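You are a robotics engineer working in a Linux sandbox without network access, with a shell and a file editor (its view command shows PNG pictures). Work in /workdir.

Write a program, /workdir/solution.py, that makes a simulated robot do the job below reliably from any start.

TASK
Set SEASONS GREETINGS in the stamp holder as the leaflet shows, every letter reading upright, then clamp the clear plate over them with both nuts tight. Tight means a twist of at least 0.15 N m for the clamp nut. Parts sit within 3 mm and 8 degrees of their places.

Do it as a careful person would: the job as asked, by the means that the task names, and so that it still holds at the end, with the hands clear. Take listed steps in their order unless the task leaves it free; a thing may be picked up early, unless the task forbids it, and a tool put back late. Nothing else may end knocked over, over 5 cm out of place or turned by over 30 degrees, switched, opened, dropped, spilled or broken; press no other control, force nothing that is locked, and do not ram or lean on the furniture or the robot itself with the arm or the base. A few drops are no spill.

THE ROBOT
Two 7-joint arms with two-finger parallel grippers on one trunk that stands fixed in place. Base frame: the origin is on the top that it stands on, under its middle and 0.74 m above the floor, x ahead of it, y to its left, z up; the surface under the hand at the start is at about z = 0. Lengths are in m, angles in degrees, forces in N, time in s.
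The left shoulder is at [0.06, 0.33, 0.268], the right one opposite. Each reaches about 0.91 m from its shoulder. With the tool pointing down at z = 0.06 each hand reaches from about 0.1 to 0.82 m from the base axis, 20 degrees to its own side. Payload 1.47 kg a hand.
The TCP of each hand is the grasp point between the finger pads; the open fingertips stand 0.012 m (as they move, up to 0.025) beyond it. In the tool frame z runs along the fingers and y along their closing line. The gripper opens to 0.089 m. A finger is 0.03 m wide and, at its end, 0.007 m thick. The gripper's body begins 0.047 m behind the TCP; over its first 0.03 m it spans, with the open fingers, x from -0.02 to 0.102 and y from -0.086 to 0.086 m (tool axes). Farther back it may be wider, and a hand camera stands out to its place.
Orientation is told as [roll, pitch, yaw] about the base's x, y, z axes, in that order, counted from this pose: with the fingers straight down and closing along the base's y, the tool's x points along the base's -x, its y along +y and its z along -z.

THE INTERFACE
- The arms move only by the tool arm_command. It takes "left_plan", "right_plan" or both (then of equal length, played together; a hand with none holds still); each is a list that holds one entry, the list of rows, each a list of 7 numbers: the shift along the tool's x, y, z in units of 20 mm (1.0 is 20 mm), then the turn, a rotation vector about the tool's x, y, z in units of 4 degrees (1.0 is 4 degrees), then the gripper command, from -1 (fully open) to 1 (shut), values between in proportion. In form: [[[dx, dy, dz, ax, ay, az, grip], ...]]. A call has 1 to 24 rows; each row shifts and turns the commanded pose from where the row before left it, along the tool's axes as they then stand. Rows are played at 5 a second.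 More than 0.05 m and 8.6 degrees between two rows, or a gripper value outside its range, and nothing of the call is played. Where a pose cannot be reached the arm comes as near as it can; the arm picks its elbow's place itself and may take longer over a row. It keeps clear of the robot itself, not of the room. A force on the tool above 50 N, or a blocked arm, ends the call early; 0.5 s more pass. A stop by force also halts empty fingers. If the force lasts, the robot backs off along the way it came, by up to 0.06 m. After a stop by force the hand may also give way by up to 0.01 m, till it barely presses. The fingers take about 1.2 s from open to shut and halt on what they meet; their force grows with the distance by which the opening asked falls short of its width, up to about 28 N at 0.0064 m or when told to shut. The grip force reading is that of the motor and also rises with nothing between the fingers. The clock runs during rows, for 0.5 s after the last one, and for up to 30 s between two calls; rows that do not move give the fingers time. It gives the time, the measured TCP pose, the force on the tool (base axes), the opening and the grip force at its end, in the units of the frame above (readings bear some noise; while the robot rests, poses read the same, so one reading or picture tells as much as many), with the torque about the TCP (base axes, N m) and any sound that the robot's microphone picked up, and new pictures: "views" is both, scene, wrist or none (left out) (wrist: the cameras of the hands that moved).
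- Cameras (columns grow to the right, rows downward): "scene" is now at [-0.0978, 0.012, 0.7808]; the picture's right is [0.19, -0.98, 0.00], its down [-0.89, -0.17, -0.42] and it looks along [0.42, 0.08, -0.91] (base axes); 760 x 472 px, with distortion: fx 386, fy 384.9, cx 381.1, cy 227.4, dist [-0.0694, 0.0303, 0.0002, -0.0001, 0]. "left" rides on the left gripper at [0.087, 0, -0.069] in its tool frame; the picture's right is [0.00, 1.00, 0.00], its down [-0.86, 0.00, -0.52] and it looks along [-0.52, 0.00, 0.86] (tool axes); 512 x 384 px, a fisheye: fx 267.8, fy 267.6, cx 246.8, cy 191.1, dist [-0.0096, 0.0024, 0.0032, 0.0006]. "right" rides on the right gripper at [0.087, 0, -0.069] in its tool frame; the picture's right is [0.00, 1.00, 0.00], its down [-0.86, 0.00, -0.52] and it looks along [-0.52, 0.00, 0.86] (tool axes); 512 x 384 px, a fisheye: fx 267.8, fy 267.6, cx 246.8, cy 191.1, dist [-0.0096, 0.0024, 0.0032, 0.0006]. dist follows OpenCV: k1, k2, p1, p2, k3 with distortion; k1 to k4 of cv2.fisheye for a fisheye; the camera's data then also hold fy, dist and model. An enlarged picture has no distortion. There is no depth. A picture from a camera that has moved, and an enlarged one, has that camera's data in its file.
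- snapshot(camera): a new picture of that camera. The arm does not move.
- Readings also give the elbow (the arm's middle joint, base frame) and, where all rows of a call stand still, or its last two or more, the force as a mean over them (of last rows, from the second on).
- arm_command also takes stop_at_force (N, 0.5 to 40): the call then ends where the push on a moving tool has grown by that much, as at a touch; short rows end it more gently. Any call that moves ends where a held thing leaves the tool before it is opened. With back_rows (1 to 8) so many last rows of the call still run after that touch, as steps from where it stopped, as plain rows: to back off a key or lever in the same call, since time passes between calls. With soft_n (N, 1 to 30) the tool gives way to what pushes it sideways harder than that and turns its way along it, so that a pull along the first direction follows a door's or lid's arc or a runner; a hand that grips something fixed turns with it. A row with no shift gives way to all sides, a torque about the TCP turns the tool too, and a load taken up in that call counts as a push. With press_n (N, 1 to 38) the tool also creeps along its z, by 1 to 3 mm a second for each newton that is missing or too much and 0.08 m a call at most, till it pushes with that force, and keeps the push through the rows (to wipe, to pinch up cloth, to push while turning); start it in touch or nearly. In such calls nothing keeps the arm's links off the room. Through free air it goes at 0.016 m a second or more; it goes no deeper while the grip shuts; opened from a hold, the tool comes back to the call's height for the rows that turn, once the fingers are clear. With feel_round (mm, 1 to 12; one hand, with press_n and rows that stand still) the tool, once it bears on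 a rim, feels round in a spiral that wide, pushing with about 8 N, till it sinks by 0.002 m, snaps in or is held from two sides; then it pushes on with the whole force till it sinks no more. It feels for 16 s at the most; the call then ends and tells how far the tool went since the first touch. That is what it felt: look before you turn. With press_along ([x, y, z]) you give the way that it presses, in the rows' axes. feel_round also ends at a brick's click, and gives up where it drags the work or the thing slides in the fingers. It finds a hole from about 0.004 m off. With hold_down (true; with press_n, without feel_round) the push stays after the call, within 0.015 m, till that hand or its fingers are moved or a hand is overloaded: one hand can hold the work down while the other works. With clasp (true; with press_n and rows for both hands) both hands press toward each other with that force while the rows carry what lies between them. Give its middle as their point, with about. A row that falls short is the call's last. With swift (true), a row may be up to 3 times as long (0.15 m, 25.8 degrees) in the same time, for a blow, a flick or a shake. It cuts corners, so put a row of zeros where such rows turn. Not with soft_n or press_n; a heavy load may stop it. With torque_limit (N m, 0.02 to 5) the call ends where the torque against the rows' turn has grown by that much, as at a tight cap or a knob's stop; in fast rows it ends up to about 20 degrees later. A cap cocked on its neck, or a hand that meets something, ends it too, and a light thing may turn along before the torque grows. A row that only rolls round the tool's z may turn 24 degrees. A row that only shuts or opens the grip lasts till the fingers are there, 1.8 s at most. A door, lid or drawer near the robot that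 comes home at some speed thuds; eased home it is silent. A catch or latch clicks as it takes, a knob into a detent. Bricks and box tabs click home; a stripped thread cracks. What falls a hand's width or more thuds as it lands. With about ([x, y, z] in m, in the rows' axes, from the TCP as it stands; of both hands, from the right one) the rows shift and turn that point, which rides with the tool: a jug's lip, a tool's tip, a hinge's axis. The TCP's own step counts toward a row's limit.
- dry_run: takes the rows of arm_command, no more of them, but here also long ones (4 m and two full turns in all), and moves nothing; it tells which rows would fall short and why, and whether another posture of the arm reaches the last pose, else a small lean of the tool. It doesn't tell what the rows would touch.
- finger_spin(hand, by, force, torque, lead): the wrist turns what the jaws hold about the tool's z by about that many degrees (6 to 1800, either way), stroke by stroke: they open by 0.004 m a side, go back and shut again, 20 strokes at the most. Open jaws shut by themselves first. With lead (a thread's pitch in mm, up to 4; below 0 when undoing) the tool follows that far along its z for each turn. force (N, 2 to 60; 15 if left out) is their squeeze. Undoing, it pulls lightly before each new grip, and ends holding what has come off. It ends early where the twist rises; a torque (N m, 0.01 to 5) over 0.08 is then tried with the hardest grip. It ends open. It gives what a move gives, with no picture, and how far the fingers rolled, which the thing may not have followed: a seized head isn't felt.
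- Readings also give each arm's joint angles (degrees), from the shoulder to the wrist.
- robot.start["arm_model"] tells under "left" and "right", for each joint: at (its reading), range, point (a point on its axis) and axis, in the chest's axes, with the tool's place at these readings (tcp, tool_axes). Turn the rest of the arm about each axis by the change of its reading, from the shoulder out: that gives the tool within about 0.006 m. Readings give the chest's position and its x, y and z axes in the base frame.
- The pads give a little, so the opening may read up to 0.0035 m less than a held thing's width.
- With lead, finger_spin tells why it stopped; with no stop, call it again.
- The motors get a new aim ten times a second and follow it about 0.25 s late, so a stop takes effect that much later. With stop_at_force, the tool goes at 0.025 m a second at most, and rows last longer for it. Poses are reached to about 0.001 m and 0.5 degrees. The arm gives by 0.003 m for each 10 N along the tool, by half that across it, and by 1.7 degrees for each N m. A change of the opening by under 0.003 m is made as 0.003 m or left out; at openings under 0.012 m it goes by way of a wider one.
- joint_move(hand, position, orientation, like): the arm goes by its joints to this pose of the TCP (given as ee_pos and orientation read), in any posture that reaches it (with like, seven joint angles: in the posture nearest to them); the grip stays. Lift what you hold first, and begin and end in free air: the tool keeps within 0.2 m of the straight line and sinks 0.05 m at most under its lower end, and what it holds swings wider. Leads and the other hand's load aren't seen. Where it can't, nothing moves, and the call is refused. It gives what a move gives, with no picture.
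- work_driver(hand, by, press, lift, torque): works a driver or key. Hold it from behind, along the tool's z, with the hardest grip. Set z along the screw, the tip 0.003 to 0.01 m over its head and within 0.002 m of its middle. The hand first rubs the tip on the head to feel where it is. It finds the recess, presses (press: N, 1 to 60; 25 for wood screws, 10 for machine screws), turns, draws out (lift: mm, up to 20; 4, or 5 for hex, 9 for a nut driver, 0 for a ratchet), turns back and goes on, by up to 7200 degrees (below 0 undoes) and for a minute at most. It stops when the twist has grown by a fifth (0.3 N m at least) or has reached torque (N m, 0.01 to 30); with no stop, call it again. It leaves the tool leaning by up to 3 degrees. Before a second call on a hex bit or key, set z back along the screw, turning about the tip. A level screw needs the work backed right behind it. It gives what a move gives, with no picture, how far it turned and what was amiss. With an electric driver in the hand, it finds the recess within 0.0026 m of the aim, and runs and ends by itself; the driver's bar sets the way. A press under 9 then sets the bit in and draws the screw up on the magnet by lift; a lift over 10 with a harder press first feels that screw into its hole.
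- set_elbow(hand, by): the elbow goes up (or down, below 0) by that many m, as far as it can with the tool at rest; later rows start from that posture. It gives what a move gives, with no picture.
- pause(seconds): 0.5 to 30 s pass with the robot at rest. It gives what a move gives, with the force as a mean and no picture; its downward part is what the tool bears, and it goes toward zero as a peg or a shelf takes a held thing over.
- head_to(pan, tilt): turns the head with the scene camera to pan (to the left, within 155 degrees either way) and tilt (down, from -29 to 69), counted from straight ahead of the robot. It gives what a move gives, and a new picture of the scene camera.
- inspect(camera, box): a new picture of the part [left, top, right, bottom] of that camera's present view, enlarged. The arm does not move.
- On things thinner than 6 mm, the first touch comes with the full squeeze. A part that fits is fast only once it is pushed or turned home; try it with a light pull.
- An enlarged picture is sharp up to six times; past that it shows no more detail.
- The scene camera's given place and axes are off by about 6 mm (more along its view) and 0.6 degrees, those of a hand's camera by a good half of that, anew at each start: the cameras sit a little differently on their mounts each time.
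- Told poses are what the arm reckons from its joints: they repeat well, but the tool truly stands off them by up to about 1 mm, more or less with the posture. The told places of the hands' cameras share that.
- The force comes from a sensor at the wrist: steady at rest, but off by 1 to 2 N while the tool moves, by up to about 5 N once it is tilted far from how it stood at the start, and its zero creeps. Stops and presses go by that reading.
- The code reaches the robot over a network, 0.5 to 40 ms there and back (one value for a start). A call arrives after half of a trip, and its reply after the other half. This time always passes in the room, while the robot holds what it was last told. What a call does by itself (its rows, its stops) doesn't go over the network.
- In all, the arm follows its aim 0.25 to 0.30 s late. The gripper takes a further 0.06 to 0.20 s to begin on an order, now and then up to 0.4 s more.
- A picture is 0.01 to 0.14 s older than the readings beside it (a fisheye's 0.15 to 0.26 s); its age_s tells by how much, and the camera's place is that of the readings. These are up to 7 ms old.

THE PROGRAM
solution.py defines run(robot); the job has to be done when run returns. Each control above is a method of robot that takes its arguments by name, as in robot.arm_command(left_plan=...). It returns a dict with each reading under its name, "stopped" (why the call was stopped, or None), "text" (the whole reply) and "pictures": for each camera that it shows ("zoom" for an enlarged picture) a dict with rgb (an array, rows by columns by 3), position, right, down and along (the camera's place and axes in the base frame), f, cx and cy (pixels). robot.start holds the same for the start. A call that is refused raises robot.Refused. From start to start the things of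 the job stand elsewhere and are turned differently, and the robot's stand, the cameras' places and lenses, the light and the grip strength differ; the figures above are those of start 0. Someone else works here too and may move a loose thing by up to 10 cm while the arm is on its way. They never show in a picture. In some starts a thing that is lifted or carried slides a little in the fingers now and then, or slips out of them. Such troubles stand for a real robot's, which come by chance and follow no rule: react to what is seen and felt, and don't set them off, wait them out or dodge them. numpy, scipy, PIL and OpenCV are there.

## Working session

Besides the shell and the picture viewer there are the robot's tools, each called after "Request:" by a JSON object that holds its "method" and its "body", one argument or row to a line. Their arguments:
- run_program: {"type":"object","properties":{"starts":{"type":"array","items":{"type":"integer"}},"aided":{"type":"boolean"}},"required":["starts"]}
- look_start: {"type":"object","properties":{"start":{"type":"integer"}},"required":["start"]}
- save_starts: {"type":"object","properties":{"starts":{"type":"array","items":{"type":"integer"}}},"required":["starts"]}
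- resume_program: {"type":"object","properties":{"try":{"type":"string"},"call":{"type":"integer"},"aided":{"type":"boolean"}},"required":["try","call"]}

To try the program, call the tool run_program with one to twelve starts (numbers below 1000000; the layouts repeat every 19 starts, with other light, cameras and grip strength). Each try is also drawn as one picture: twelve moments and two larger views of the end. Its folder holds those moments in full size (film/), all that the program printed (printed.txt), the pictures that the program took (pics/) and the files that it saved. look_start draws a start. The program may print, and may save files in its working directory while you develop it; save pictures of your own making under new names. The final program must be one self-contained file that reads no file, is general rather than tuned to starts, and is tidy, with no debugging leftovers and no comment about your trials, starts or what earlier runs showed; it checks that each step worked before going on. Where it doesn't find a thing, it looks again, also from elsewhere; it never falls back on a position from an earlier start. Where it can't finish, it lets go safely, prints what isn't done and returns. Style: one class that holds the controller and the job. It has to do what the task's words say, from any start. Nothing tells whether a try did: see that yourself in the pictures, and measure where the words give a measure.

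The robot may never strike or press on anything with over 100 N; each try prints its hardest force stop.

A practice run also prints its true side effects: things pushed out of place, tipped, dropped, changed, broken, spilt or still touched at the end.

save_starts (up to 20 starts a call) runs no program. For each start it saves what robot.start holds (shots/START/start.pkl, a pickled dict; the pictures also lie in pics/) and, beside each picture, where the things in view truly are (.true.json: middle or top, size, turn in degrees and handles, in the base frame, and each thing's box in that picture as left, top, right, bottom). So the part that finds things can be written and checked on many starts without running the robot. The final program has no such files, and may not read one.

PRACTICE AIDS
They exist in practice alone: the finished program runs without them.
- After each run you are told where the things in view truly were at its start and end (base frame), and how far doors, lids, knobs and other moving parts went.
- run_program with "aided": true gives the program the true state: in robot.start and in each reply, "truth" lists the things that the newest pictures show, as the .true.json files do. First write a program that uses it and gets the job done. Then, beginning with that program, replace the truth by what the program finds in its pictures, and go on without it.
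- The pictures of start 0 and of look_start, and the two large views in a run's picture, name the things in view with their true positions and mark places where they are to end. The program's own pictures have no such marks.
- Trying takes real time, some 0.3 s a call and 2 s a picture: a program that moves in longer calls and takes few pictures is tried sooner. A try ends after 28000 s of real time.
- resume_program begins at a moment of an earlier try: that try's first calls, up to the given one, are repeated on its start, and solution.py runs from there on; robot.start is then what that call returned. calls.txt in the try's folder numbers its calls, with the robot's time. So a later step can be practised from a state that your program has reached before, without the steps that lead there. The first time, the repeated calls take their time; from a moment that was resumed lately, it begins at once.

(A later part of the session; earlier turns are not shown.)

```bash
cd /workdir; ls; wc -l src/*.py; ls -d tries/* runs/* 2>/dev/null | tail -20; cat dev/lg.py
```

```text
dev
pics
runs
scratch
shots
solution.py
src
start0
   21 src/a_head.py
  209 src/b_geometry.py
  204 src/c_things.py
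  166 src/d_pictures.py
  272 src/d_search.py
  129 src/e_arm.py
  171 src/f_robot.py
  140 src/g_survey.py
  127 src/h_plan.py
  184 src/i_handle.py
  138 src/j_job.py
 1761 total
runs/034_start58
runs/034_start59
runs/034_start60
runs/034_start63
runs/034_start64
runs/034_start65
runs/034_start71
runs/034_start74
runs/035_start57
runs/035_start61
runs/035_start62
runs/035_start66
runs/035_start67
runs/035_start68
runs/035_start69
runs/035_start72
runs/035_start73
runs/035_start75
runs/035_start79
runs/035_start83
# python3 dev/lg.py RUNPREFIX [maxlines] -> digest of executed set-asides, feel_rounds and mishaps
import sys,glob,re
for d in sorted(glob.glob('/workdir/runs/'+sys.argv[1]+'*')):
    L=open(d+'/log.txt').read().split('\n'); out=[]; plan=''; feel=0; slides=[]; tight=0
    for l in L:
        w=l.split()
        if len(w)<4: continue
        if w[3]=='plan': plan=l
        if w[3]=='held':
            m=re.findall(r'-?\d+\.?\d*',l.split('shift')[1]); s=sum(float(x)**2 for x in m[:3])**.5
            if s>2.5: slides.append('%s@%s'%(round(s,1),w[0]))
            if 'aside' in plan:
                m=re.search(r"\('(.)\w+', (\S+), \[(.*?)\], 'tilt (.*?)'.*aside', \[(.*?)\], (\d+)",plan)
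                out.append('%s aside %s %s [%s] %s -> [%s] t%s'%(w[0],plan.split()[4],m[1],m[3].replace('.0',''),m[4],m[5].replace('.0',''),m[6])); plan=''
        if w[3]=='MISHAP': out.append(' '.join([w[0],w[2]]+w[3:]))
        if w[3]=='read': out.append(' '.join([w[0],w[2]]+w[3:]))
        if w[3]=='text' and 'fingers rolled' not in l: feel+=1
        if w[3]=='stopped' and 'torque grew' in l: tight+=1
    print('==',d.split('/')[-1],'DONE' if any(' DONE' in l for l in L) else 'FAIL',' '.join(L[-2].split()[:3]),'texts',feel,'tight',tight,'slides',' '.join(slides[:6]))
    n=int(sys.argv[2]) if len(sys.argv)>2 else 10
    for o in out[:n]: print('  ',o[:130])
    if len(out)>n: print('   ... %d more'%(len(out)-n))
```

```bash
cd /workdir; cat src/a_head.py src/b_geometry.py src/c_things.py
```

```text
"""Set SEASONS GREETINGS in the stamp holder and clamp the clear plate over the letters.

The head camera finds the holder and the loose parts.  Every part is then measured from close by
with a hand camera: before it is gripped, while it is held, and after it is let go.  A part that
can't go to its place as it lies is first set down upright on a free spot.

Lengths are in mm and angles in degrees.  A pose is a 4 x 4 matrix in the robot's base frame.
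"""

import contextlib
import itertools
import math
from types import SimpleNamespace

import cv2
import numpy as np
from numpy.lib.stride_tricks import sliding_window_view
from scipy.optimize import least_squares
from scipy.spatial.transform import Rotation


# ------------------------------------------------------------------------------------ geometry

def frame(position=(0, 0, 0), turn=(0, 0, 0)):
    """A pose from a position and a rotation vector."""
    pose = np.eye(4)
    pose[:3, :3] = cv2.Rodrigues(np.radians(np.asarray(turn, float)))[0]
    pose[:3, 3] = position
    return pose


def inverse(pose):
    return np.linalg.inv(pose)


def moved(pose, points):
    return np.asarray(points, float) @ pose[:3, :3].T + pose[:3, 3]


def placed(pose, position):
    """The pose's axes at another position."""
    result = pose.copy()
    result[..., :3, 3] = position
    return result


def raised(pose, height):
    return frame((0, 0, height)) @ pose


def unit(vectors):
    return vectors / (np.linalg.norm(vectors, axis=-1, keepdims=True) + 1e-12)


def rotation_vector(pose):
    return np.degrees(Rotation.from_matrix(pose[..., :3, :3]).as_rotvec())


def distance(first, second):
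    return np.linalg.norm(first[..., :3, 3] - second[..., :3, 3], axis=-1)


def angle(first, second):
    """The angle between the axes of two poses."""
    cosine = (np.sum(first[..., :3, :3] * second[..., :3, :3], axis=(-2, -1)) - 1) / 2
    return np.degrees(np.arccos(np.clip(cosine, -1, 1)))


def tilt(pose):
    """The angle of a pose's z from straight up."""
    return np.degrees(np.arccos(np.clip(pose[..., 2, 2], -1, 1)))


def heading(pose):
    return math.degrees(math.atan2(pose[1, 0] - pose[0, 1], pose[0, 0] + pose[1, 1]))


def levelled(pose):
    return frame(pose[:3, 3], (0, 0, heading(pose)))


def squared(pose, most):
    """The pose turned by less than that so that one of its axes stands plumb, or None."""
    axis = pose[:3, np.argmax(np.abs(pose[2, :3]))]
    turn = np.degrees(np.cross(axis * np.sign(axis[2]), (0, 0, 1)))
    return placed(frame(turn=turn) @ pose, pose[:3, 3]) if np.linalg.norm(turn) < most else None


def between(first, second, share):
    """The pose that lies this share of the straight way from first to second."""
    turned = first @ frame(turn=share * rotation_vector(inverse(first) @ second))
    return placed(turned, (1 - share) * first[:3, 3] + share * second[:3, 3])


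def leanings(step, most):
    """Turns that lean z evenly to all sides, by up to that much."""
    turns = []
    for lean in np.arange(0, most + 1, step):
        count = max(1, round(360 * math.sin(math.radians(lean)) / step))
        turns += [frame(turn=(0, 0, way * 360 / count)) @ frame(turn=(lean, 0, 0))
                  for way in range(count)]
    return turns


def boxes(*ranges):
    """Solids from their x, y and z ranges, each as the map that takes the cube from -1 to 1 to it."""
    low, high = np.asarray(ranges, float).reshape(-1, 3, 2).transpose(2, 0, 1)
    return np.array([frame((a + b) / 2) @ np.diag([*np.abs(b - a) / 2, 1])
                     for a, b in zip(low, high)])


def octagon(x, y, radius, low, top):
    """Four boxes that together stand for an upright cylinder."""
    slab = boxes((-radius, radius, -0.414 * radius, 0.414 * radius, low, top))[0]
    return np.array([frame((x, y, 0), (0, 0, way)) @ slab for way in (0, 45, 90, 135)])


def grown(solids, margin):
    result = solids.copy()
    result[..., :3, :3] *= 1 + margin / np.linalg.norm(solids[..., :3, :3], axis=-2, keepdims=True)
    return result


def gaps(first, second):
    """How far pairs of boxes are apart along their best separating axis; below 0 they overlap."""
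    edges = np.concatenate([first[:, :3, :3], second[:, :3, :3]], axis=2)
    ways = unit(edges.transpose(0, 2, 1))
    crossed = np.cross(ways[:, :3, None], ways[:, None, 3:]).reshape(-1, 9, 3)
    axes = np.concatenate([ways, unit(crossed + 1e-6 * ways[:, :1])], axis=1)
    apart = np.abs(axes @ (first - second)[:, :3, 3:])[..., 0]
    return (apart - np.abs(axes @ edges).sum(axis=2)).max(axis=1)


def clearance(groups, fixed, most):
    """For each group of boxes, its least gap to the fixed boxes, counted up to a limit."""
    halves = np.linalg.norm(fixed[:, :3, :3], axis=1)
    radii = np.linalg.norm(groups[..., :3, :3], axis=(-2, -1))
    result = np.full(len(groups), float(most))
    for solid, half in zip(fixed, halves):
        outside = np.abs((groups[..., :3, 3] - solid[:3, 3]) @ (solid[:3, :3] / half)) - half
        group, member = np.nonzero(np.linalg.norm(np.maximum(outside, 0), axis=2) - radii < most)
        if len(group):
            near = groups[group, member]
            np.minimum.at(result, group, gaps(near, np.broadcast_to(solid, near.shape)))
    return result


def hidden(points, eye, solids):
    """Which of the points does one of the boxes hide from the eye?"""
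    if not len(solids):
        return np.zeros(len(points), bool)
    to_cube = inverse(solids)
    start = to_cube[:, :3, :3] @ points.T + to_cube[:, :3, 3:]
    ray = to_cube[:, :3, :3] @ (eye - points).T + 1e-12
    near, far = (-1 - start) / ray, (1 - start) / ray
    enters, leaves = np.minimum(near, far).max(axis=1), np.maximum(near, far).min(axis=1)
    return ((enters < leaves) & (leaves > 0) & (enters < 1)).any(axis=0)


# -------------------------------------------------------------------------------------- shapes
# A shape is a table of edge samples and the boxes that may hide them.  Each row holds a point, the
# edge's direction, the normals of the two faces that meet there, the radius that it is rounded
# by, and 1 if it shows only as an outline.

def edge_rows(start, end, spacing, first=(0, 0, 1), second=(0, 0, 1), radius=0.0, smooth=0):
    start, end = np.asarray(start, float), np.asarray(end, float)
    count = max(1, round(np.linalg.norm(end - start) / spacing))
    shares = (np.arange(count)[:, None] + 1.0) / (count + 1)
    rest = [*unit(end - start), *first, *second, radius, smooth]
    return np.hstack([start + shares * (end - start), np.tile(rest, (count, 1))])


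def loop_edges(corners, height, spacing):
    """A closed line that is drawn on a level face."""
    corners = [(x, y, height) for x, y in corners]
    return np.vstack([edge_rows(a, b, spacing) for a, b in zip(corners, corners[1:] + corners[:1])])


def square_edges(x, y, half_x, half_y, height, spacing):
    corners = [(x + i * half_x, y + j * half_y) for i, j in ((-1, -1), (1, -1), (1, 1), (-1, 1))]
    return loop_edges(corners, height, spacing)


def box_edges(solid, spacing, radius=0.0, smooth=0):
    inner = np.diag(solid)[:3] - radius
    axes, rows = np.eye(3), []
    for along, i, j in itertools.product(range(3), (-1, 1), (-1, 1)):
        first, second = i * axes[(along + 1) % 3], j * axes[(along + 2) % 3]
        centre, reach = solid[:3, 3] + (first + second) * inner, axes[along] * inner
        rows.append(edge_rows(centre - reach, centre + reach, spacing, first, second, radius, smooth))
    return np.vstack(rows)


def ring_edges(centre, radius, count, facing=1, rim=False):
    """A circle on a face that looks up (1) or down (-1); a rim also borders a cylinder's side."""
    rows = []
    for turn in np.arange(count) * 2 * np.pi / count:
        out = np.array([math.cos(turn), math.sin(turn), 0])
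        rows.append([*(centre + radius * out), -out[1], out[0], 0, 0, 0, facing,
                     *(out if rim else (0, 0, facing)), 0, 0])
    return np.array(rows)


def side_edges(foot, radius, height, spacing, count=36):
    """The outline of an upright cylinder."""
    step, rows = np.pi / count, []
    for turn in np.arange(count) * 2 * step:
        first, out, second = (np.array([math.cos(t), math.sin(t), 0])
                              for t in (turn - step, turn, turn + step))
        start = np.asarray(foot) + radius * out
        rows.append(edge_rows(start, start + (0, 0, height), spacing, first, second, smooth=1))
    return np.vstack(rows)


def seen_edges(shape, pose, eye):
    """The points and directions, in the shape's frame, of the edges that show from an eye."""
    edges, solids = shape
    eye = (eye - pose[:3, 3]) @ pose[:3, :3]
    sight = unit(eye - edges[:, :3])
    first, second = (np.sum(edges[:, k:k + 3] * sight, axis=1) > 0 for k in (6, 9))
    shown = (first != second) | (first & (edges[:, 13] == 0))
    edges, sight, outline = edges[shown], sight[shown], (first != second)[shown]
    corner = unit(edges[:, 6:9] + edges[:, 9:12])
    across = unit(np.cross(edges[:, 3:6], sight))
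    across *= np.sign(np.sum(across * corner, axis=1))[:, None]
    points = edges[:, :3] + edges[:, 12:13] * np.where(outline[:, None], across, corner)
    shown = ~hidden(points, eye, solids)
    return points[shown], edges[shown, 3:6]


# ---------------------------------------------------------------------------------- the things

# The letters' outlines in tenths of a mm, to the right and up from the middle of a peg's face.
OUTLINES = {
    "A": "-13,51 -49,-51 -29,-51 -19,-25 19,-25 29,-51 49,-51 13,51; 0,35 14,-9 -14,-9",
    "E": "-40,51 -40,-51 43,-51 43,-35 -19,-35 -19,-8 36,-8 36,8 -19,8 -19,35 40,35 40,51",
    "G": "20,51 -7,53 -22,48 -39,36 -49,10 -49,-9 -38,-36 -20,-50 -3,-53 21,-52 51,-35 51,2 7,2 "
         "7,-13 32,-13 32,-29 9,-37 -7,-36 -25,-19 -28,-5 -27,13 -14,32 11,36 30,21 49,27 37,44",
    "I": "-11,51 -11,-51 11,-51 11,51",
    "N": "-43,51 -43,-51 -24,-51 -24,27 18,-51 43,-51 43,51 24,51 24,-27 -18,51",
    "O": "0,53 -22,49 -41,35 -51,10 -51,-10 -41,-35 -22,-49 0,-53 22,-49 41,-35 51,-10 51,10 41,35 "
         "22,49; -9,36 9,36 25,23 30,0 25,-23 9,-36 -9,-36 -25,-23 -30,0 -25,23",
    "R": "-44,51 -44,-51 -23,-51 -23,-12 3,-12 27,-51 50,-51 23,-8 35,-2 44,12 44,29 33,46 17,51; "
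         "-23,35 8,35 22,28 23,14 10,4 -23,4",
    "S": "-24,49 -40,34 -41,20 -33,4 -23,-1 18,-12 23,-20 22,-30 13,-36 -7,-37 -18,-33 -26,-23 "
         "-45,-26 -33,-46 -13,-53 12,-53 33,-46 43,-29 43,-15 39,-6 24,5 -15,16 -20,21 -20,29 "
         "-11,37 4,38 16,33 21,24 40,27 34,43 15,52 -7,53",
    "T": "-43,51 -43,35 -11,35 -11,-51 11,-51 11,35 43,35 43,51",
}
GLYPHS = {letter: [np.array([pair.split(",") for pair in loop.split()], float)[:, ::-1] * (0.1012, -0.1012)
                   for loop in text.split(";")] for letter, text in OUTLINES.items()}

# The jig's frame lies on the table under the holder's middle, with x away from the robot.
MAT_TOP, RACK_TOP, HOLDER_TOP = 10.0, 27.0, 32.0
PEG_SEAT, PLATE_SEAT, NUT_SEAT = 40.0, 53.0, 61.0
SOCKETS = [(letter, x, 10 * (len(word) - 1) - 20 * index)
           for word, x in (("SEASONS", 21), ("GREETINGS", -21)) for index, letter in enumerate(word)]
ROW_ENDS = np.array([[(x, side * (y + beyond), HOLDER_TOP) for x, y in ((21, 60), (-21, 80)) for side in (1, -1)]
                     for beyond in (0, 20)])
STUDS, STUD_TOP = (110, -110), 62.0
PITCH = 1.0
FULL_TWIST, TEST_TWIST = 0.26, 0.2      # N m: what a nut is tightened with, and what it then has to withstand
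PLATE_REST = (-110, 0, 22)
RACK_HOLES = [(x, side * y) for x in (-45, 10, 65) for y in (177, 225, 273) for side in (1, -1)][:-2]
RACK_SPOTS = [(x, side * y, RACK_TOP) for x in (-17.5, 37.5) for y in (201, 249) for side in (1, -1)]
MAT_SPOTS = [(x, y, MAT_TOP) for x in range(-135, 100, 10) for y in range(-295, 296, 10)]
FLOORS = boxes(
    (-700, 400, -700, 900, -50, 0),                                         # table
    (-160, 120, -320, 320, 0, MAT_TOP),                                     # mat
    (-42, 42, -129, 129, 0, HOLDER_TOP),                                    # holder
    *[(-58, 78, side * 161, side * 288, 0, RACK_TOP) for side in (1, -1)])  # racks
RAILS = boxes(*[(-136, -84, side * 75, side * 83, 0, 17) for side in (1, -1)])
JIG_SOLIDS = np.vstack([FLOORS, RAILS, boxes(*[(-3, 3, y - 3, y + 3, 0, STUD_TOP) for y in STUDS])])
ROOM_SOLIDS = boxes(
    (350, 400, -700, 900, 0, 1200),                                         # back wall
    (-700, 400, -640, -590, 0, 1200),                                       # right wall
    (30, 350, 500, 900, 0, 120))                                            # tub
HOLDER_SHAPE = (np.vstack([square_edges(x, y, 5.75, 5.75, HOLDER_TOP - 0.9, 4) for _, x, y in SOCKETS]
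                          + [square_edges(0, 0, 37, 124, HOLDER_TOP, 6)]), ())

# The leaflet's frame lies in the middle of its lower edge, with z out of the page and x up it.
LEAFLET_LEAN = frame(turn=(0, -58, 0))
LEAFLET_SOLIDS = boxes((-30, 300, -215, 215, -170, 0))
LEAFLET_SHAPE = (square_edges(150, 0, 150, 214, 0, 8), ())

# A peg's frame lies in the middle of its head, with z out of the letter and x up the letter.
# A nut's frame lies in the middle of its knurl, with z away from its collar.
# The plate's frame lies in the middle of its upper face.
PEG_SOLIDS = boxes((-8.04, 8.04, -8.04, 8.04, -7.8, 8.04), (-5.5, 5.5, -5.5, 5.5, -25, -7),
                   (-4.7, 4.7, -4.7, 4.7, -27, -24))
PEG_SHAPE = (np.vstack([box_edges(solid, 2, radius) for solid, radius in zip(PEG_SOLIDS, (0.6, 0.3, 0.1))]),
             grown(PEG_SOLIDS, -0.35))
LETTER_SHAPES = {letter: (np.vstack([PEG_SHAPE[0]] + [loop_edges(loop, 8.04, 1.5) for loop in loops]),
                          PEG_SHAPE[1]) for letter, loops in GLYPHS.items()}
NUT_SOLIDS = boxes((-12.4, 12.4, -5, 5, -5, 5), (-5, 5, -12.4, 12.4, -5, 5), (-9.5, 9.5, -9.5, 9.5, -5, 5),
                   (-6.5, 6.5, -6.5, 6.5, -8, -5))
NUT_SHAPE = (np.vstack([ring_edges((0, 0, 5), 11.8, 36, 1, True), ring_edges((0, 0, 5), 3.3, 14),
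                        ring_edges((0, 0, -5), 11.8, 36, -1, True), ring_edges((0, 0, -8), 3.3, 14, -1),
                        ring_edges((0, 0, -8), 8, 24, -1, True), side_edges((0, 0, -4), 12.3, 8, 2)]),
             octagon(0, 0, 10.5, -4.6, 4.6))
PLATE_SOLIDS = boxes((-8.85, 8.85, -54.9, 54.9, 0.2, 21.6), (-31, 31, -124, 124, -5, 0))
PLATE_SHAPE = (np.vstack([box_edges(PLATE_SOLIDS[0], 3, 2.5, smooth=1), square_edges(0, 0, 30.7, 124.2, -0.5, 8)]
                         + [ring_edges((0, y, -0.5), 3.8, 24) for y in STUDS]), grown(PLATE_SOLIDS[:1], -1.2))


# ------------------------------------------------------------------------------------ the grip

HANDS = ("left", "right")
FINGERTIP, FINGER_HALF, WIDEST = 24.5, 15.0, 89.0
TOOL_DOWN = frame(turn=(0, 180, 0))
HAND_CAMERA = frame((87, 0, -69), (0, -31.2, 0)) @ frame(turn=(0, 0, 90))
PARKED = {"left": frame((300, 380, 440), (0, 0, 180)) @ TOOL_DOWN,
          "right": frame((300, -350, 440), (0, 0, 180)) @ TOOL_DOWN}
STILL = (0, 0, 0, 0, 0, 0)
PLAY = 10           # how much wider than a part the fingers open
STANDOFF = 45       # how far the hand stays back to look at a part
TRUNK_SOLIDS = np.vstack([
    boxes((-58, 58, -58, 58, 0, 65), (-95, 78, -32, 32, 70, 115), (-95, 20, -40, 40, 0, 800)),    # mast
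    *[octagon(60, y, radius, 0, top) for y in (330, -330) for radius, top in ((66, 14), (52, 215))]])  # columns
SHOULDER_SOLIDS = boxes(*[(-60, 120, side * 185, side * 395, 215, 380) for side in (1, -1)])


def gripper_solids(width, play=0):
    """The fingers as they open by the play, their links, the body and the camera, in the tool's frame."""
    inner = (width + play) / 2
    fingers = [(-half, half, side * width / 2, side * (inner + thickness), back, front) for side in (1, -1)
               for half, thickness, back, front in ((15.5, 7, -16, FINGERTIP), (12, 13, -30, 17))]
    return boxes(*fingers, (-15, 15, -inner - 56, inner + 56, -75, -20), (-26, 26, -58, 58, -80, -44),
                 (-43, 43, -58, 58, -190, -75), (-62, -30, -30, 30, -126, -78),
                 (30, 114, -20, 20, -190, -62))


def grip_table(faces, leans, shifts, depths, avoided=np.zeros((0, 4, 4))):
    """Ways to hold a part: the tool's pose on it, its width, and how well the pads cover it.

    Each face pair is told by a pose between them with y across, its distance, and its half sizes.
    The fingers keep out of the avoided boxes.
    """
    rows = []
    ticks = np.array([(x, 0, z) for x in np.linspace(-0.9, 0.9, 7) for z in np.linspace(-0.9, 0.9, 7)])
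    spots = np.array(list(itertools.product(shifts, depths)), float)
    offsets = np.array([frame((shift, 0, depth - FINGERTIP)) for shift, depth in spots])
    for family, ((middle, width, half), lean) in enumerate(itertools.product(faces, leans)):
        turn = frame(turn=(0, lean, 0)) @ TOOL_DOWN
        face, tools = moved(inverse(turn), ticks * half), middle @ turn @ offsets
        rooms = clearance(tools[:, None] @ gripper_solids(width), avoided, 1)
        for (shift, depth), tool, room in zip(spots, tools, rooms):
            covered = np.mean((np.abs(face[:, 0] - shift) < FINGER_HALF - 1) & (face[:, 2] < depth - 0.5))
            if covered > 0.3 and room > 0:
                rows.append((tool, width, covered - 0.01 * abs(shift) - 0.015 * max(depth - 4, 0), family))
    return SimpleNamespace(**dict(zip(("poses", "widths", "holds", "families"), map(np.array, zip(*rows)))))


ALL_ROUND = np.arange(-180, 180, 7.5)
HEAD_FACES = [(frame(turn=(0, 0, way)), 16.0, (8, 0, 8)) for way in (0, 90, 180, 270)]
STEM_FACES = [(frame((0, 0, -20), (0, 0, way)), 11.0, (5.5, 0, 7)) for way in (0, 90, 180, 270)]
END_FACES = [(frame((0, 0, -9.5), (way, 0, 0)), 35.0, (5, 0, 5)) for way in (90, -90)]
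PEG_SPOTS = (-12, -9, -6, 0, 6, 9, 12), (0.5, 2, 4, 6, 9)
NUT_FACES = [(frame(turn=(0, 0, way)), 24.5, (5, 0, 5)) for way in range(0, 360, 15)]
FLAT_FACES = [(frame((0, 0, -1.5), (way, 0, 0)), 13.0, (7, 0, 7)) for way in (90, -90)]
PLATE_FACES = [(frame(turn=(0, 0, way)) @ frame((0, 0, 11)), 18.0, (14, 0, 10)) for way in (90, 270)]

# What is known of each kind of part:
#   foot        the height of its frame when it stands upright
#   lying       poses from which it comes to lie on its side
#   turns       the turns about its z that leave its body the same
#   entry       how far it sinks into its place
#   caught      how high over its seat it is when its place surely holds it
#   leeway      the shift and turn within which it counts as being in its place
#   push        the force in N that it is lowered with
#   marks       points that a close picture of it has to show
#   inside      points that have its own colour from any side
#   seats       where the jig may hold it
#   lookout     where, counted from over its place, it is best seen in the fingers
#   grips       all ways to hold it; fine_grips are those that are good for setting it in its place
KINDS = {
    "peg": SimpleNamespace(
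        solids=PEG_SOLIDS, shape=PEG_SHAPE, foot=27.0, lying=[frame((9, 0, 8), (0, 90, 0))], turns=range(0, 360, 90),
        entry=HOLDER_TOP + 27 - PEG_SEAT, caught=14.0, leeway=(2.5, 8), push=7,
        marks=[(0, 0, -9)], inside=np.array([(x, y, z) for x in (-3, 3) for y in (-3, 3) for z in (-4, -9, -14, -18, -22)]),
        seats=[(x, y, PEG_SEAT) for _, x, y in SOCKETS] + [(x, y, 41) for x, y in RACK_HOLES], lookout=(0, 0, 0),
        grips=grip_table(HEAD_FACES + STEM_FACES + END_FACES, ALL_ROUND, *PEG_SPOTS,
                         boxes((-7.7, 7.7, -7.7, 7.7, -9.5, 7.7))),
        fine_grips=grip_table(HEAD_FACES, (-15, -7.5, 0, 7.5, 15), *PEG_SPOTS)),
    "nut": SimpleNamespace(
        solids=NUT_SOLIDS, shape=NUT_SHAPE, foot=8.0, lying=[frame((5, 0, 12.4), (0, 90, 0)), frame((5, 0, 13.3), (0, 105, 0))], turns=range(0, 360, 15),
        entry=STUD_TOP + 8 - NUT_SEAT, caught=7.6, leeway=(10, 20), push=3,
        marks=[(0, 0, 0)], inside=ring_edges((0, 0, 0), 9, 20)[:, :3], seats=[(0, y, NUT_SEAT) for y in STUDS], lookout=(0, 0, 0),
        grips=grip_table(NUT_FACES + FLAT_FACES, ALL_ROUND, (-12.5, -11, -8, -4, 0, 4, 8, 11, 12.5), (1, 2, 3.5, 5.5)),
        fine_grips=grip_table(NUT_FACES, (0,), (0,), (3, 5.5))),
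    "plate": SimpleNamespace(
        solids=PLATE_SOLIDS, shape=PLATE_SHAPE, foot=5.0, entry=STUD_TOP + 5 - PLATE_SEAT, caught=9.0, leeway=(3.5, 8), push=7,
        marks=[(0, 90, 0), (0, -90, 0)], inside=np.array([(x, y, 12) for x in (-4, 4) for y in range(-48, 49, 6)]),
        lookout=(-70, 0, 0),
        grips=grip_table(PLATE_FACES, ALL_ROUND[18:31], (0,), (-3, 0, 3, 6.5), raised(PLATE_SOLIDS[1:], 2.7)),
        fine_grips=grip_table([(pose @ frame((-15, 0, 0)), *rest) for pose, *rest in PLATE_FACES],
                              (0, 7.5, 15), (0,), (3, 6.5), raised(PLATE_SOLIDS[1:], 2.7))),
}


def new_part(kind, pose, letter=None):
    return SimpleNamespace(kind=kind, pose=pose, letter=letter, fixed=False)


def solids_of(part):
    return part.pose @ KINDS[part.kind].solids


def corners_of(solids):
    cube = np.array([(*corner, 1) for corner in itertools.product((-1, 1), repeat=3)])
    return (cube @ solids.transpose(0, 2, 1))[..., :3]


# Where the parts belong in the jig's frame, in the leaflet's order.
LETTER_PLACES = [new_part("peg", frame((x, y, PEG_SEAT)), letter) for letter, x, y in SOCKETS]
PLATE_PLACE = new_part("plate", frame((0, 0, PLATE_SEAT)))
NUT_PLACES = [new_part("nut", frame((0, y, NUT_SEAT))) for y in STUDS]
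PLACES = [*LETTER_PLACES, PLATE_PLACE, *NUT_PLACES]


def right_turns(place):
    """The turns about z that leave a part looking the same."""
    if place.kind == "nut":
        return range(0, 360, 15)
    return (0, 180) if place.letter in (None, "I", "N", "O") else (0,)


def floor_under(jig, points):
    """The height of the table, mat, holder or rack under each point."""
    local = moved(inverse(jig), points)[..., None, :2]
    inside = np.all(np.abs(local - FLOORS[:, :2, 3]) < FLOORS[:, (0, 1), (0, 1)], axis=-1)
    return np.max(inside * (FLOORS[:, 2, 2] + FLOORS[:, 2, 3]), axis=-1)
```

```bash
cd /workdir; cat src/d_pictures.py src/d_search.py
```

```text
# ------------------------------------------------------------------------------------ pictures
# A view is a pinhole picture: its image, the camera's pose, focal length f and centre, the boxes
# that block its sight, and the jig's pose.

def camera_pose(picture):
    pose = frame(np.multiply(picture["position"], 1000))
    pose[:3, :3] = Rotation.from_matrix(np.transpose([picture[axis] for axis in ("right", "down", "along")])).as_matrix()
    return pose


def project(view, points):
    local = (np.asarray(points, float) - view.pose[:3, 3]) @ view.pose[:3, :3]
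    return local[..., :2] / np.maximum(local[..., 2:], 1.0) * view.f + view.centre


def along_sight(view, point, height):
    """The point at that height which the view shows at the same pixel."""
    eye = view.pose[:3, 3]
    return eye + (point - eye) * (height - eye[2]) / (point[2] - eye[2])


def point_at(view, pixel, height):
    ahead = moved(view.pose, np.append((pixel - view.centre) / view.f, 1.0))
    return along_sight(view, ahead, height)


def pixel_size(view, point):
    return float((point - view.pose[:3, 3]) @ view.pose[:3, 2]) / view.f


def in_picture(view, pixels, margin=2):
    height, width = view.image.shape[:2]
    return np.all((pixels > margin) & (pixels < (width - 1 - margin, height - 1 - margin)), axis=-1)


def shows(view, points):
    return in_picture(view, project(view, points)) & ~hidden(points, view.pose[:3, 3], view.blockers)


def without(view, solids):
    """The view with what these boxes cover painted out."""
    image = view.image.copy()
    for corners in corners_of(solids):
        outline = cv2.convexHull(np.clip(project(view, corners), -1e4, 1e4).astype(np.int32))
        cv2.fillConvexPoly(image, outline, (np.nan,) * 3)
    return SimpleNamespace(**{**vars(view), "image": image, "blockers": np.vstack([view.blockers, solids])})


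def colours_at(image, pixels):
    grid = pixels.astype(np.float32).reshape(len(pixels), -1, 2)
    values = cv2.remap(image, grid[..., 0], grid[..., 1], cv2.INTER_LINEAR, borderMode=cv2.BORDER_REPLICATE)
    return values.reshape(pixels.shape[:-1] + image.shape[2:])


def plane_points(pose, half, step):
    """A grid on a pose's xy plane; as in a picture from above, rows run along -x, columns along -y."""
    x, y = (np.arange(round(h / step), -round(h / step) - 1, -1) * step for h in half)
    return moved(pose, np.stack(np.broadcast_arrays(x[:, None], y[None], 0.0), axis=-1))


def flattened(view, points):
    """The picture as it falls on a grid of points."""
    pixels = project(view, points)
    row, column = len(pixels) // 2, pixels.shape[1] // 2
    stride = np.linalg.norm(pixels[row, column] - pixels[row, column - 1])
    image = cv2.GaussianBlur(view.image, (0, 0), 0.4 * stride) if stride > 1.5 else view.image
    return colours_at(image, pixels)


def find_edges(view, points, directions, reach):
    """The picture's edge nearest to each point: its pixel, its normal and how far it is trusted."""
    size = pixel_size(view, points.mean(axis=0))
    reach = max(reach / size, 1.5)
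    step = max(0.5, reach / 12, 0.12 / size)
    pixels = project(view, points)
    tangents = unit(project(view, points + 0.1 * directions) - pixels)
    normals = tangents[:, ::-1] * (1, -1)
    count = math.ceil(reach / step) + 3
    offsets = np.arange(-count, count + 1) * step
    line = pixels[:, None] + normals[:, None] * offsets[:, None]
    spread = max(1.0, 0.3 / size)
    profile = sum(colours_at(view.image, line + tangents[:, None] * spread * k) for k in (-1, 0, 1))
    profile = np.log(profile / 3 + 20)
    slope = np.linalg.norm(profile[:, 4:] + profile[:, 3:-1] - profile[:, 1:-3] - profile[:, :-4], axis=2) / 2
    slope = np.nan_to_num(slope)
    inner, offsets = slope[:, 1:-1], offsets[3:-3]
    peaks = (inner >= slope[:, 2:]) & (inner >= slope[:, :-2])
    best = np.argmax(peaks * np.sqrt(np.minimum(inner, 0.4)) * np.exp(-(offsets / reach) ** 2), axis=1)
    rows = np.arange(len(points))
    before, at, after = slope[rows, best], slope[rows, best + 1], slope[rows, best + 2]
    fraction = np.clip(0.5 * (before - after) / (before - 2 * at + after - 1e-9), -1, 1)
    found = pixels + normals * (offsets[best] + step * fraction)[:, None]
    return found, normals, np.clip((at * peaks[rows, best] - 0.015) / 0.06, 0, 1)


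def match_edges(view, shape, pose, reach):
    """The share of a shape that the view shows, those points, and the picture's edges nearest to them."""
    points, directions = seen_edges(shape, pose, view.pose[:3, 3])
    shown = shows(view, moved(pose, points))
    if shown.sum() < 12:
        return None
    points, directions = points[shown], directions[shown] @ pose[:3, :3].T
    return (shown.mean(), points, *find_edges(view, moved(pose, points), directions, reach))


def fit_shape(view, shape, pose, reaches, sigmas, anchor=None, axes=np.eye(4)):
    """Lay a shape's edges on those of a view.

    The sigmas tell how far the shape may shift along and turn about the given axes, counted from
    the anchor.  Gives the pose and its support: the share of the shape's edges that the picture bears
    out, in the direction where that share is least.
    """
    anchor = pose if anchor is None else anchor
    eye, camera = view.pose[:3, 3], view.pose[:3, :3]
    size = pixel_size(view, pose[:3, 3])
    noise = 0.12 + 0.4 * size
    stiffness = np.kron(np.eye(2), axes[:3, :3].T) / np.asarray(sigmas, float)[:, None]
    for reach in reaches:
        matches = match_edges(view, shape, pose, reach)
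        if matches is None:
            return pose, 0.0
        share, points, found, normals, trust = matches
        for _ in range(3):
            world = moved(pose, points)
            local = (world - eye) @ camera
            error = np.sum((project(view, world) - found) * normals, axis=1) * size
            slant = -np.sum(normals * local[:, :2], axis=1) / local[:, 2]
            pull = np.column_stack([normals, slant]) @ camera.T * (view.f * size / local[:, 2:])
            jacobian = np.hstack([pull, np.radians(np.cross(world - pose[:3, 3], pull))])
            weight = trust / (1 + (error / max(noise, reach / 3)) ** 2) / (2 * noise) ** 2
            strain = stiffness @ np.r_[(pose - anchor)[:3, 3], rotation_vector(pose @ inverse(anchor))]
            step = -np.linalg.solve(jacobian.T * weight @ jacobian + stiffness.T @ stiffness,
                                    jacobian.T @ (weight * error) + stiffness.T @ strain)
            pose = placed(frame(turn=step[3:]) @ pose, pose[:3, 3] + step[:3])
    borne = trust * np.exp(-(error / (2 * noise)) ** 2)
    weakest = np.linalg.eigvals(np.linalg.solve(normals.T @ normals + 1e-3 * np.eye(2),
                                                normals.T * borne @ normals)).real.min()
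    return pose, float(weakest * min(1, 0.25 + share))


def calibrate(views, shape, seen_poses, pose, mount_sigmas, pose_sigmas):
    """How a camera sits on its mount, and the shape's pose, from where each view alone shows the shape."""
    sigmas = np.r_[mount_sigmas, pose_sigmas, np.full(3 * len(views), 0.05)]

    def solution(values):
        return frame(values[:3], values[3:6]), pose @ frame(values[6:9], values[9:12])

    def errors(values, matches):
        mount, place = solution(values)
        result = [values / sigmas]
        for view, shift, (_, points, found, normals, trust) in zip(views, values[12:].reshape(-1, 3), matches):
            camera = SimpleNamespace(pose=frame(shift) @ view.pose @ mount, f=view.f, centre=view.centre)
            miss = np.sum((project(camera, moved(place, points)) - found) * normals, axis=1)
            result.append(trust * miss)
        return np.concatenate(result)

    values = np.zeros(len(sigmas))
    for loss, reach in (("linear", 0.8), ("soft_l1", 1.5), ("soft_l1", 0.8)):
        matches = [match_edges(view, shape, seen, reach) for view, seen in zip(views, seen_poses)]
        values = least_squares(errors, values, loss=loss, x_scale=sigmas, max_nfev=40, args=(matches,)).x
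        mount, place = solution(values)
        seen_poses = [view.pose @ inverse(frame(shift) @ view.pose @ mount) @ place
                      for view, shift in zip(views, values[12:].reshape(-1, 3))]
    return solution(values)


# ------------------------------------------------------------------------------ finding things

def hues(image):
    """How red and how yellow each pixel is."""
    logs = np.log(cv2.GaussianBlur(image, (0, 0), 1.0) + 4)
    return logs[..., 0] - logs[..., 1], logs[..., 1] - logs[..., 2]


def coloured_like(kind, image):
    red, yellow = hues(image)
    if kind == "glare":
        return (red < 0.08) & (yellow > 0.06) & (image[..., 1] > 200)
    if kind == "nut":
        return (yellow - red > 0.36) & (red > -0.06) & (red < 0.6)
    if kind == "peg":
        return (red > 0) & (yellow > 0.08) & (yellow < 0.75) & (yellow > red - 0.02)
    return (red > 0.17) & (red < 0.62) & (yellow > 0.05) & (yellow < red + 0.04)


def patches(mask, least):
    """The pixels (column, row) of each connected patch of a mask that has that many."""
    count, labels, stats, _ = cv2.connectedComponentsWithStats(mask.astype(np.uint8))
    found = []
    for label in range(1, count):
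        left, top, width, height, area = stats[label]
        if area >= least:
            found.append(np.argwhere(labels[top:top + height, left:left + width] == label)[:, ::-1] + (left, top))
    return found


def resampled(view, point, size, half):
    """The part of a view that lies round a point, with pixels of the given size."""
    scale = pixel_size(view, point) / size
    image = cv2.GaussianBlur(view.image, (0, 0), 0.4 / scale) if scale < 0.7 else view.image
    shift = np.asarray(half) - scale * project(view, point)
    image = cv2.warpAffine(image, np.c_[scale * np.eye(2), shift], (2 * half[0] + 1, 2 * half[1] + 1),
                           borderMode=cv2.BORDER_REPLICATE)
    return SimpleNamespace(**{**vars(view), "image": image, "f": view.f * scale, "centre": view.centre * scale + shift})


def edge_evidence(image):
    """For eight directions of an edge's normal: how clearly each pixel has such an edge, from 0 to 1."""
    logs = np.log(image + 20)
    right, down = (cv2.Sobel(logs, cv2.CV_32F, *order) / 8 for order in ((1, 0), (0, 1)))
    slopes = np.array([np.linalg.norm(right * math.cos(turn) + down * math.sin(turn), axis=2)
                       for turn in np.arange(8) * np.pi / 8])
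    return np.nan_to_num(np.clip((slopes - 1.2 * np.roll(slopes, 4, axis=0) - 0.012) / 0.05, 0, 1))


def search(view, shape, poses, span, kind=None, count=4):
    """Shift each of the poses across the line of sight; gives those whose edges then match best."""
    eye, centre = view.pose[:3, 3], poses[0][:3, 3]
    half = math.ceil(1.3 * np.linalg.norm(shape[0][:, :3], axis=1).max()) + span + 2
    small = resampled(view, centre, 1.0, (half, half))
    maps = [0.5 * (layer + cv2.dilate(layer, np.ones((3, 3)))) - 0.45 for layer in edge_evidence(small.image)]
    maps.append(coloured_like(kind, small.image) - np.float32(1))
    windows = sliding_window_view(np.array(maps), (2 * span + 1, 2 * span + 1), axis=(1, 2))
    inside = KINDS[kind].inside if kind else np.zeros((0, 3))
    found = []
    for pose in poses:
        points, directions = seen_edges(shape, pose, eye)
        world = moved(pose, np.vstack([points, inside]))
        pixels = project(small, world)
        along = project(small, moved(pose, points + directions)) - pixels[:len(points)]
        layers = np.r_[np.round(np.arctan2(along[:, 0], -along[:, 1]) * 8 / np.pi) % 8, [8] * len(inside)]
        corners = np.clip(np.round(pixels) - span, 0, 2 * (half - span))
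        layers, columns, rows = np.c_[layers, corners][shows(view, world)].astype(int).T
        scores = windows[layers, rows, columns].sum(axis=0)
        shift = np.array(np.unravel_index(np.argmax(scores), scores.shape))[::-1] - span
        shift = view.pose[:3, :2] @ shift * pixel_size(small, pose[:3, 3])
        found.append((scores.max(), frame(shift) @ pose))
    return [pose for _, pose in sorted(found, key=lambda entry: -entry[0])[:count]]


def locate(view, shape, poses, span, sigmas, kind=None, count=4, **prior):
    """The best fit of a shape near some poses, and its support."""
    fits = [fit_shape(view, shape, pose, (2.5, 1.8, 1.2, 0.8, 0.6), sigmas, **prior)
            for pose in search(view, shape, poses, span, kind, count)]
    return max(fits, key=lambda fit: fit[1])


def turned_about(pose, turns):
    return [pose @ frame(turn=(0, 0, turn)) for turn in turns]


def brown_bars(view, height, length):
    """The poses, with y along them, of the brown patches that are about that long."""
    mask = cv2.morphologyEx(coloured_like("plate", view.image).astype(np.uint8), cv2.MORPH_OPEN, np.ones((3, 3)))
    found = []
    for pixels in patches(mask, 300):
        outline = cv2.convexHull(pixels)[:, 0]
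        points = np.array([point_at(view, pixel, height)[:2] for pixel in outline], np.float32)
        middle, sides, turn = cv2.minAreaRect(points)
        if 0.8 * length < max(sides) < 1.3 * length and min(sides) < 0.5 * length:
            turn = (turn + 90 * (sides[0] > sides[1]) + 90) % 180 - 90
            found.append(frame((*middle, 0), (0, 0, turn)))
    return found


def row_contrast(view, jig):
    """How much darker the view is at the rows' last sockets than one pitch beyond them."""
    points = moved(jig, ROW_ENDS)
    socket, wood = np.log(colours_at(cv2.GaussianBlur(view.image[..., 0], (0, 0), 1), project(view, points)) + 10)
    shown = shows(view, points[0]) & shows(view, points[1])
    return np.sum((wood - socket) * shown) / max(shown.sum(), 1)


def find_holder(view, guesses):
    """The jig's pose as this view alone shows it, or None.  Only the rows' ends tell fits one socket apart."""
    sigmas = (9, 9, 6, 0.7, 0.7, 5)
    for guess in guesses:
        poses = [pose for height in (0, -4, 4, -8, 8) for pose in turned_about(raised(guess, height), (0, -1.5, 1.5, -3, 3))]
        pose, _ = locate(view, HOLDER_SHAPE, poses, 32, sigmas)
        pose = max((pose @ frame((0, shift, 0)) for shift in (-20, 0, 20)), key=lambda jig: row_contrast(view, jig))
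        pose, support = fit_shape(view, HOLDER_SHAPE, pose, (2.5, 1.8, 1.2, 0.8, 0.6), sigmas, anchor=levelled(pose))
        if support > 0.5 and row_contrast(view, pose) > 0.5:
            return pose
    return None


def find_leaflet(view, jig):
    """The leaflet's pose, from where its white meets the table's wood, or None."""
    wood = np.clip(sum(hues(view.image)), 0.2, 0.45)
    rim = np.array([(0, y, -1, 0) for y in range(-200, 201, 20)]
                   + [(x, 214 * side, 0, side) for x in range(10, 111, 10) for side in (1, -1)], float)
    outer, inner = (np.c_[rim[:, :2] + away * rim[:, 2:], np.zeros(len(rim)), np.ones(len(rim))] for away in (4, -4))
    shifts = np.array([frame((x, y, 1)) for x in range(120, 221, 2) for y in range(-150, 151, 3)])
    best, found = 0.1, None
    for turn in np.arange(-9, 9.1, 0.75):
        poses = jig @ shifts @ frame(turn=(0, 0, turn)) @ LEAFLET_LEAN
        outside, inside = (colours_at(wood, project(view, (poses @ points.T)[:, :3].transpose(0, 2, 1)))
                           for points in (outer, inner))
        scores = (outside - inside).mean(axis=1)
        if scores.max() > best:
            best, found = scores.max(), poses[np.argmax(scores)]
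    if found is not None:
        found, _ = fit_shape(view, LEAFLET_SHAPE, found, (4, 3, 2), (5, 5, 0.1, 0.1, 0.5, 2))
    return found


def standardised(rows):
    return unit(rows - rows.mean(axis=-1, keepdims=True))


def letter_pictures(step, turns):
    """Every letter at every turn as flattened() would show it, cut to the disc that any turn leaves on a face."""
    half = round(7.5 / step)
    disc = np.hypot(*np.ogrid[-half:half + 1, -half:half + 1]) * step < 7.3
    rows = []
    for loops, turn in itertools.product(GLYPHS.values(), turns):
        fine = np.ones((8 * half + 4, 8 * half + 4), np.float32)
        spin = frame(turn=(0, 0, turn))[:2, :2]
        cv2.fillPoly(fine, [np.round((4 * half + 1.5 - 4 / step * loop @ spin.T)[:, ::-1] * 16).astype(np.int32)
                            for loop in loops], 0, shift=4)
        rows.append(cv2.GaussianBlur(cv2.resize(fine, disc.shape, interpolation=cv2.INTER_AREA), (0, 0), 0.6)[disc])
    return SimpleNamespace(step=step, half=half, disc=disc, rows=standardised(np.array(rows)),
                           names=list(itertools.product(GLYPHS, turns)))


LETTERS_ANY_WAY = letter_pictures(0.5, range(0, 360, 5))
LETTERS_SQUARE = letter_pictures(0.2, range(0, 360, 90))


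def read_letter(view, face, pictures, span):
    """The letter near a level face's middle: its name, the pose of its peg and how well it matches."""
    reach = (pictures.half + span) * pictures.step
    grey = flattened(view, plane_points(face, (reach, reach), pictures.step)).mean(axis=2)
    windows = sliding_window_view(grey, pictures.disc.shape)[:, :, pictures.disc]
    scores = standardised(windows) @ pictures.rows.T
    row, column, index = np.unravel_index(np.argmax(scores), scores.shape)
    letter, turn = pictures.names[index]
    shift = (span - row) * pictures.step, (span - column) * pictures.step
    return letter, face @ frame((*shift, -8), (0, 0, turn)), float(scores.max())


def point_on_floor(view, pixel):
    """The middle of a small part at a pixel, on the holder or a rack if it shows these, else on the mat."""
    points = [point_at(view, pixel, level + 5) for level in (HOLDER_TOP, RACK_TOP, MAT_TOP)]
    return next((point for point in points if floor_under(view.jig, point) > point[2] - 6), points[-1])


def find_standing_pegs(view):
    height = MAT_TOP + 35
    size = pixel_size(view, point_at(view, np.array(view.image.shape[1::-1]) / 2, height))
    grey = cv2.GaussianBlur(view.image.mean(axis=2), (0, 0), 0.7)
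    ground = cv2.morphologyEx(grey, cv2.MORPH_CLOSE, np.ones((round(2 / size) * 2 + 1,) * 2))
    found = []
    for pixels in patches(grey < 0.55 * ground, 10 / size ** 2):
        if 6 < np.ptp(pixels, axis=0).max() * size < 17:
            face = frame(point_at(view, (pixels.min(axis=0) + pixels.max(axis=0)) / 2, height))
            letter, pose, score = read_letter(view, face, LETTERS_ANY_WAY, 4)
            if score > 0.82 and in_picture(view, project(view, face[:3, 3]), 9 / size):
                pose, support = fit_shape(view, LETTER_SHAPES[letter], pose, (1, 0.7), (2, 2, 0.1, 0.1, 0.1, 4))
                found.append((support, new_part("peg", pose, letter)))
    return found


def find_nut(view, point):
    """A nut in any posture near a point, and its support."""
    flat = max((locate(view, NUT_SHAPE, [frame(point, (turn, 0, 0))], 10, (4, 4, 3, 1, 1, 1), "nut")
                for turn in (0, 180)), key=lambda fit: fit[1])
    tilted = locate(view, NUT_SHAPE, [placed(turn, point) for turn in leanings(10, 180)], 10,
                    (4, 4, 3, 15, 15, 15), "nut", count=14)
    return tilted if tilted[1] > flat[1] + 0.1 else flat


def find_nuts(view):
    """Nuts show as patches of brass or, where the light glances off them, as larger pale ones."""
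    brass, found = coloured_like("nut", view.image), []
    for mask, least in ((brass, 120), (brass | coloured_like("glare", view.image), 300)):
        for pixels in patches(mask, 150):
            middle = point_on_floor(view, pixels.mean(axis=0))
            if least < len(pixels) * pixel_size(view, middle) ** 2 < 900 and in_picture(view, pixels, 1).all():
                pose, support = find_nut(view, middle)
                found.append((support, new_part("nut", pose)))
    return found


def find_plate(view, guess):
    """The plate near a pose, level or propped up on something, and its support."""
    handle = frame((0, 0, 20))
    level = levelled(guess @ handle)
    poses = [raised(level @ frame(turn=(pitch, 0, yaw)) @ frame(turn=(0, roll, 0)) @ inverse(handle), lift)
             for roll in range(-30, 31, 6) for pitch in (0, -4, 4, -8, 8) for yaw in (0, -2, 2)
             for lift in (0, -4, 4, 8, 12)]
    return locate(view, PLATE_SHAPE, [guess] + poses, 12, (4, 4, 3, 4, 4, 4), "plate", count=8)


def find_plates(view):
    fits = [find_plate(view, raised(guess, 12)) for guess in brown_bars(view, 30, 110)]
    return [(support, new_part("plate", pose)) for pose, support in fits]


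def wooden_corners(view):
    """Where wood-coloured things in front of the trunk have corners, each with its strength."""
    middle = point_at(view, np.array(view.image.shape[1::-1]) / 2 - 0.5, 15)
    half = np.array(view.image.shape[1::-1]) * pixel_size(view, middle) / 2
    small = resampled(view, middle, 1.0, half.astype(int))
    wood = cv2.morphologyEx(coloured_like("peg", small.image).astype(np.uint8), cv2.MORPH_OPEN, np.ones((6, 6)))
    near_wood = cv2.dilate(wood, np.ones((3, 3)))
    lines = np.array([cv2.GaussianBlur(layer * near_wood, (0, 0), 8) for layer in edge_evidence(small.image)])
    strength = np.minimum(lines, np.roll(lines, 4, axis=0)).max(axis=0)
    peaks = np.argwhere((strength >= cv2.dilate(strength, np.ones((25, 25)))) & (strength > 0.03))
    found = [(strength[row, column], point_on_floor(small, np.array([column, row]))) for row, column in peaks
             if in_picture(small, np.array([column, row]), 14)]
    return [(strength, point) for strength, point in found if point[0] > 50 and shows(view, point[None])[0]]


def find_fallen_peg(view, point):
    """A peg in any posture near a point, and its support."""
    middle = frame((0, 0, 9))
    poses = [pose @ middle for turn in leanings(12, 180)
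             for pose in turned_about(placed(turn, point), range(0, 90, 18))]
    return locate(view, PEG_SHAPE, poses, 20, (4, 4, 3, 15, 15, 15), "peg", count=12)


def rested(view, part, most):
    """A part's pose, moved along the line of sight by no more than that till it rests on something."""
    pose, centre = part.pose, part.pose[:3, 3]
    if tilt(pose) < 8:
        for seat in moved(view.jig, KINDS[part.kind].seats):
            point = along_sight(view, centre, seat[2])
            if np.linalg.norm(point - seat) < 5 and abs(seat[2] - centre[2]) < most:
                return placed(pose, point)
    lowest = corners_of(solids_of(part))[..., 2].min()
    for level in (MAT_TOP, 0, RACK_TOP, HOLDER_TOP):
        point = along_sight(view, centre, centre[2] - lowest + level)
        if abs(floor_under(view.jig, point) - level) < 0.5 and abs(level - lowest) < most:
            return placed(pose, point)
    return pose
```

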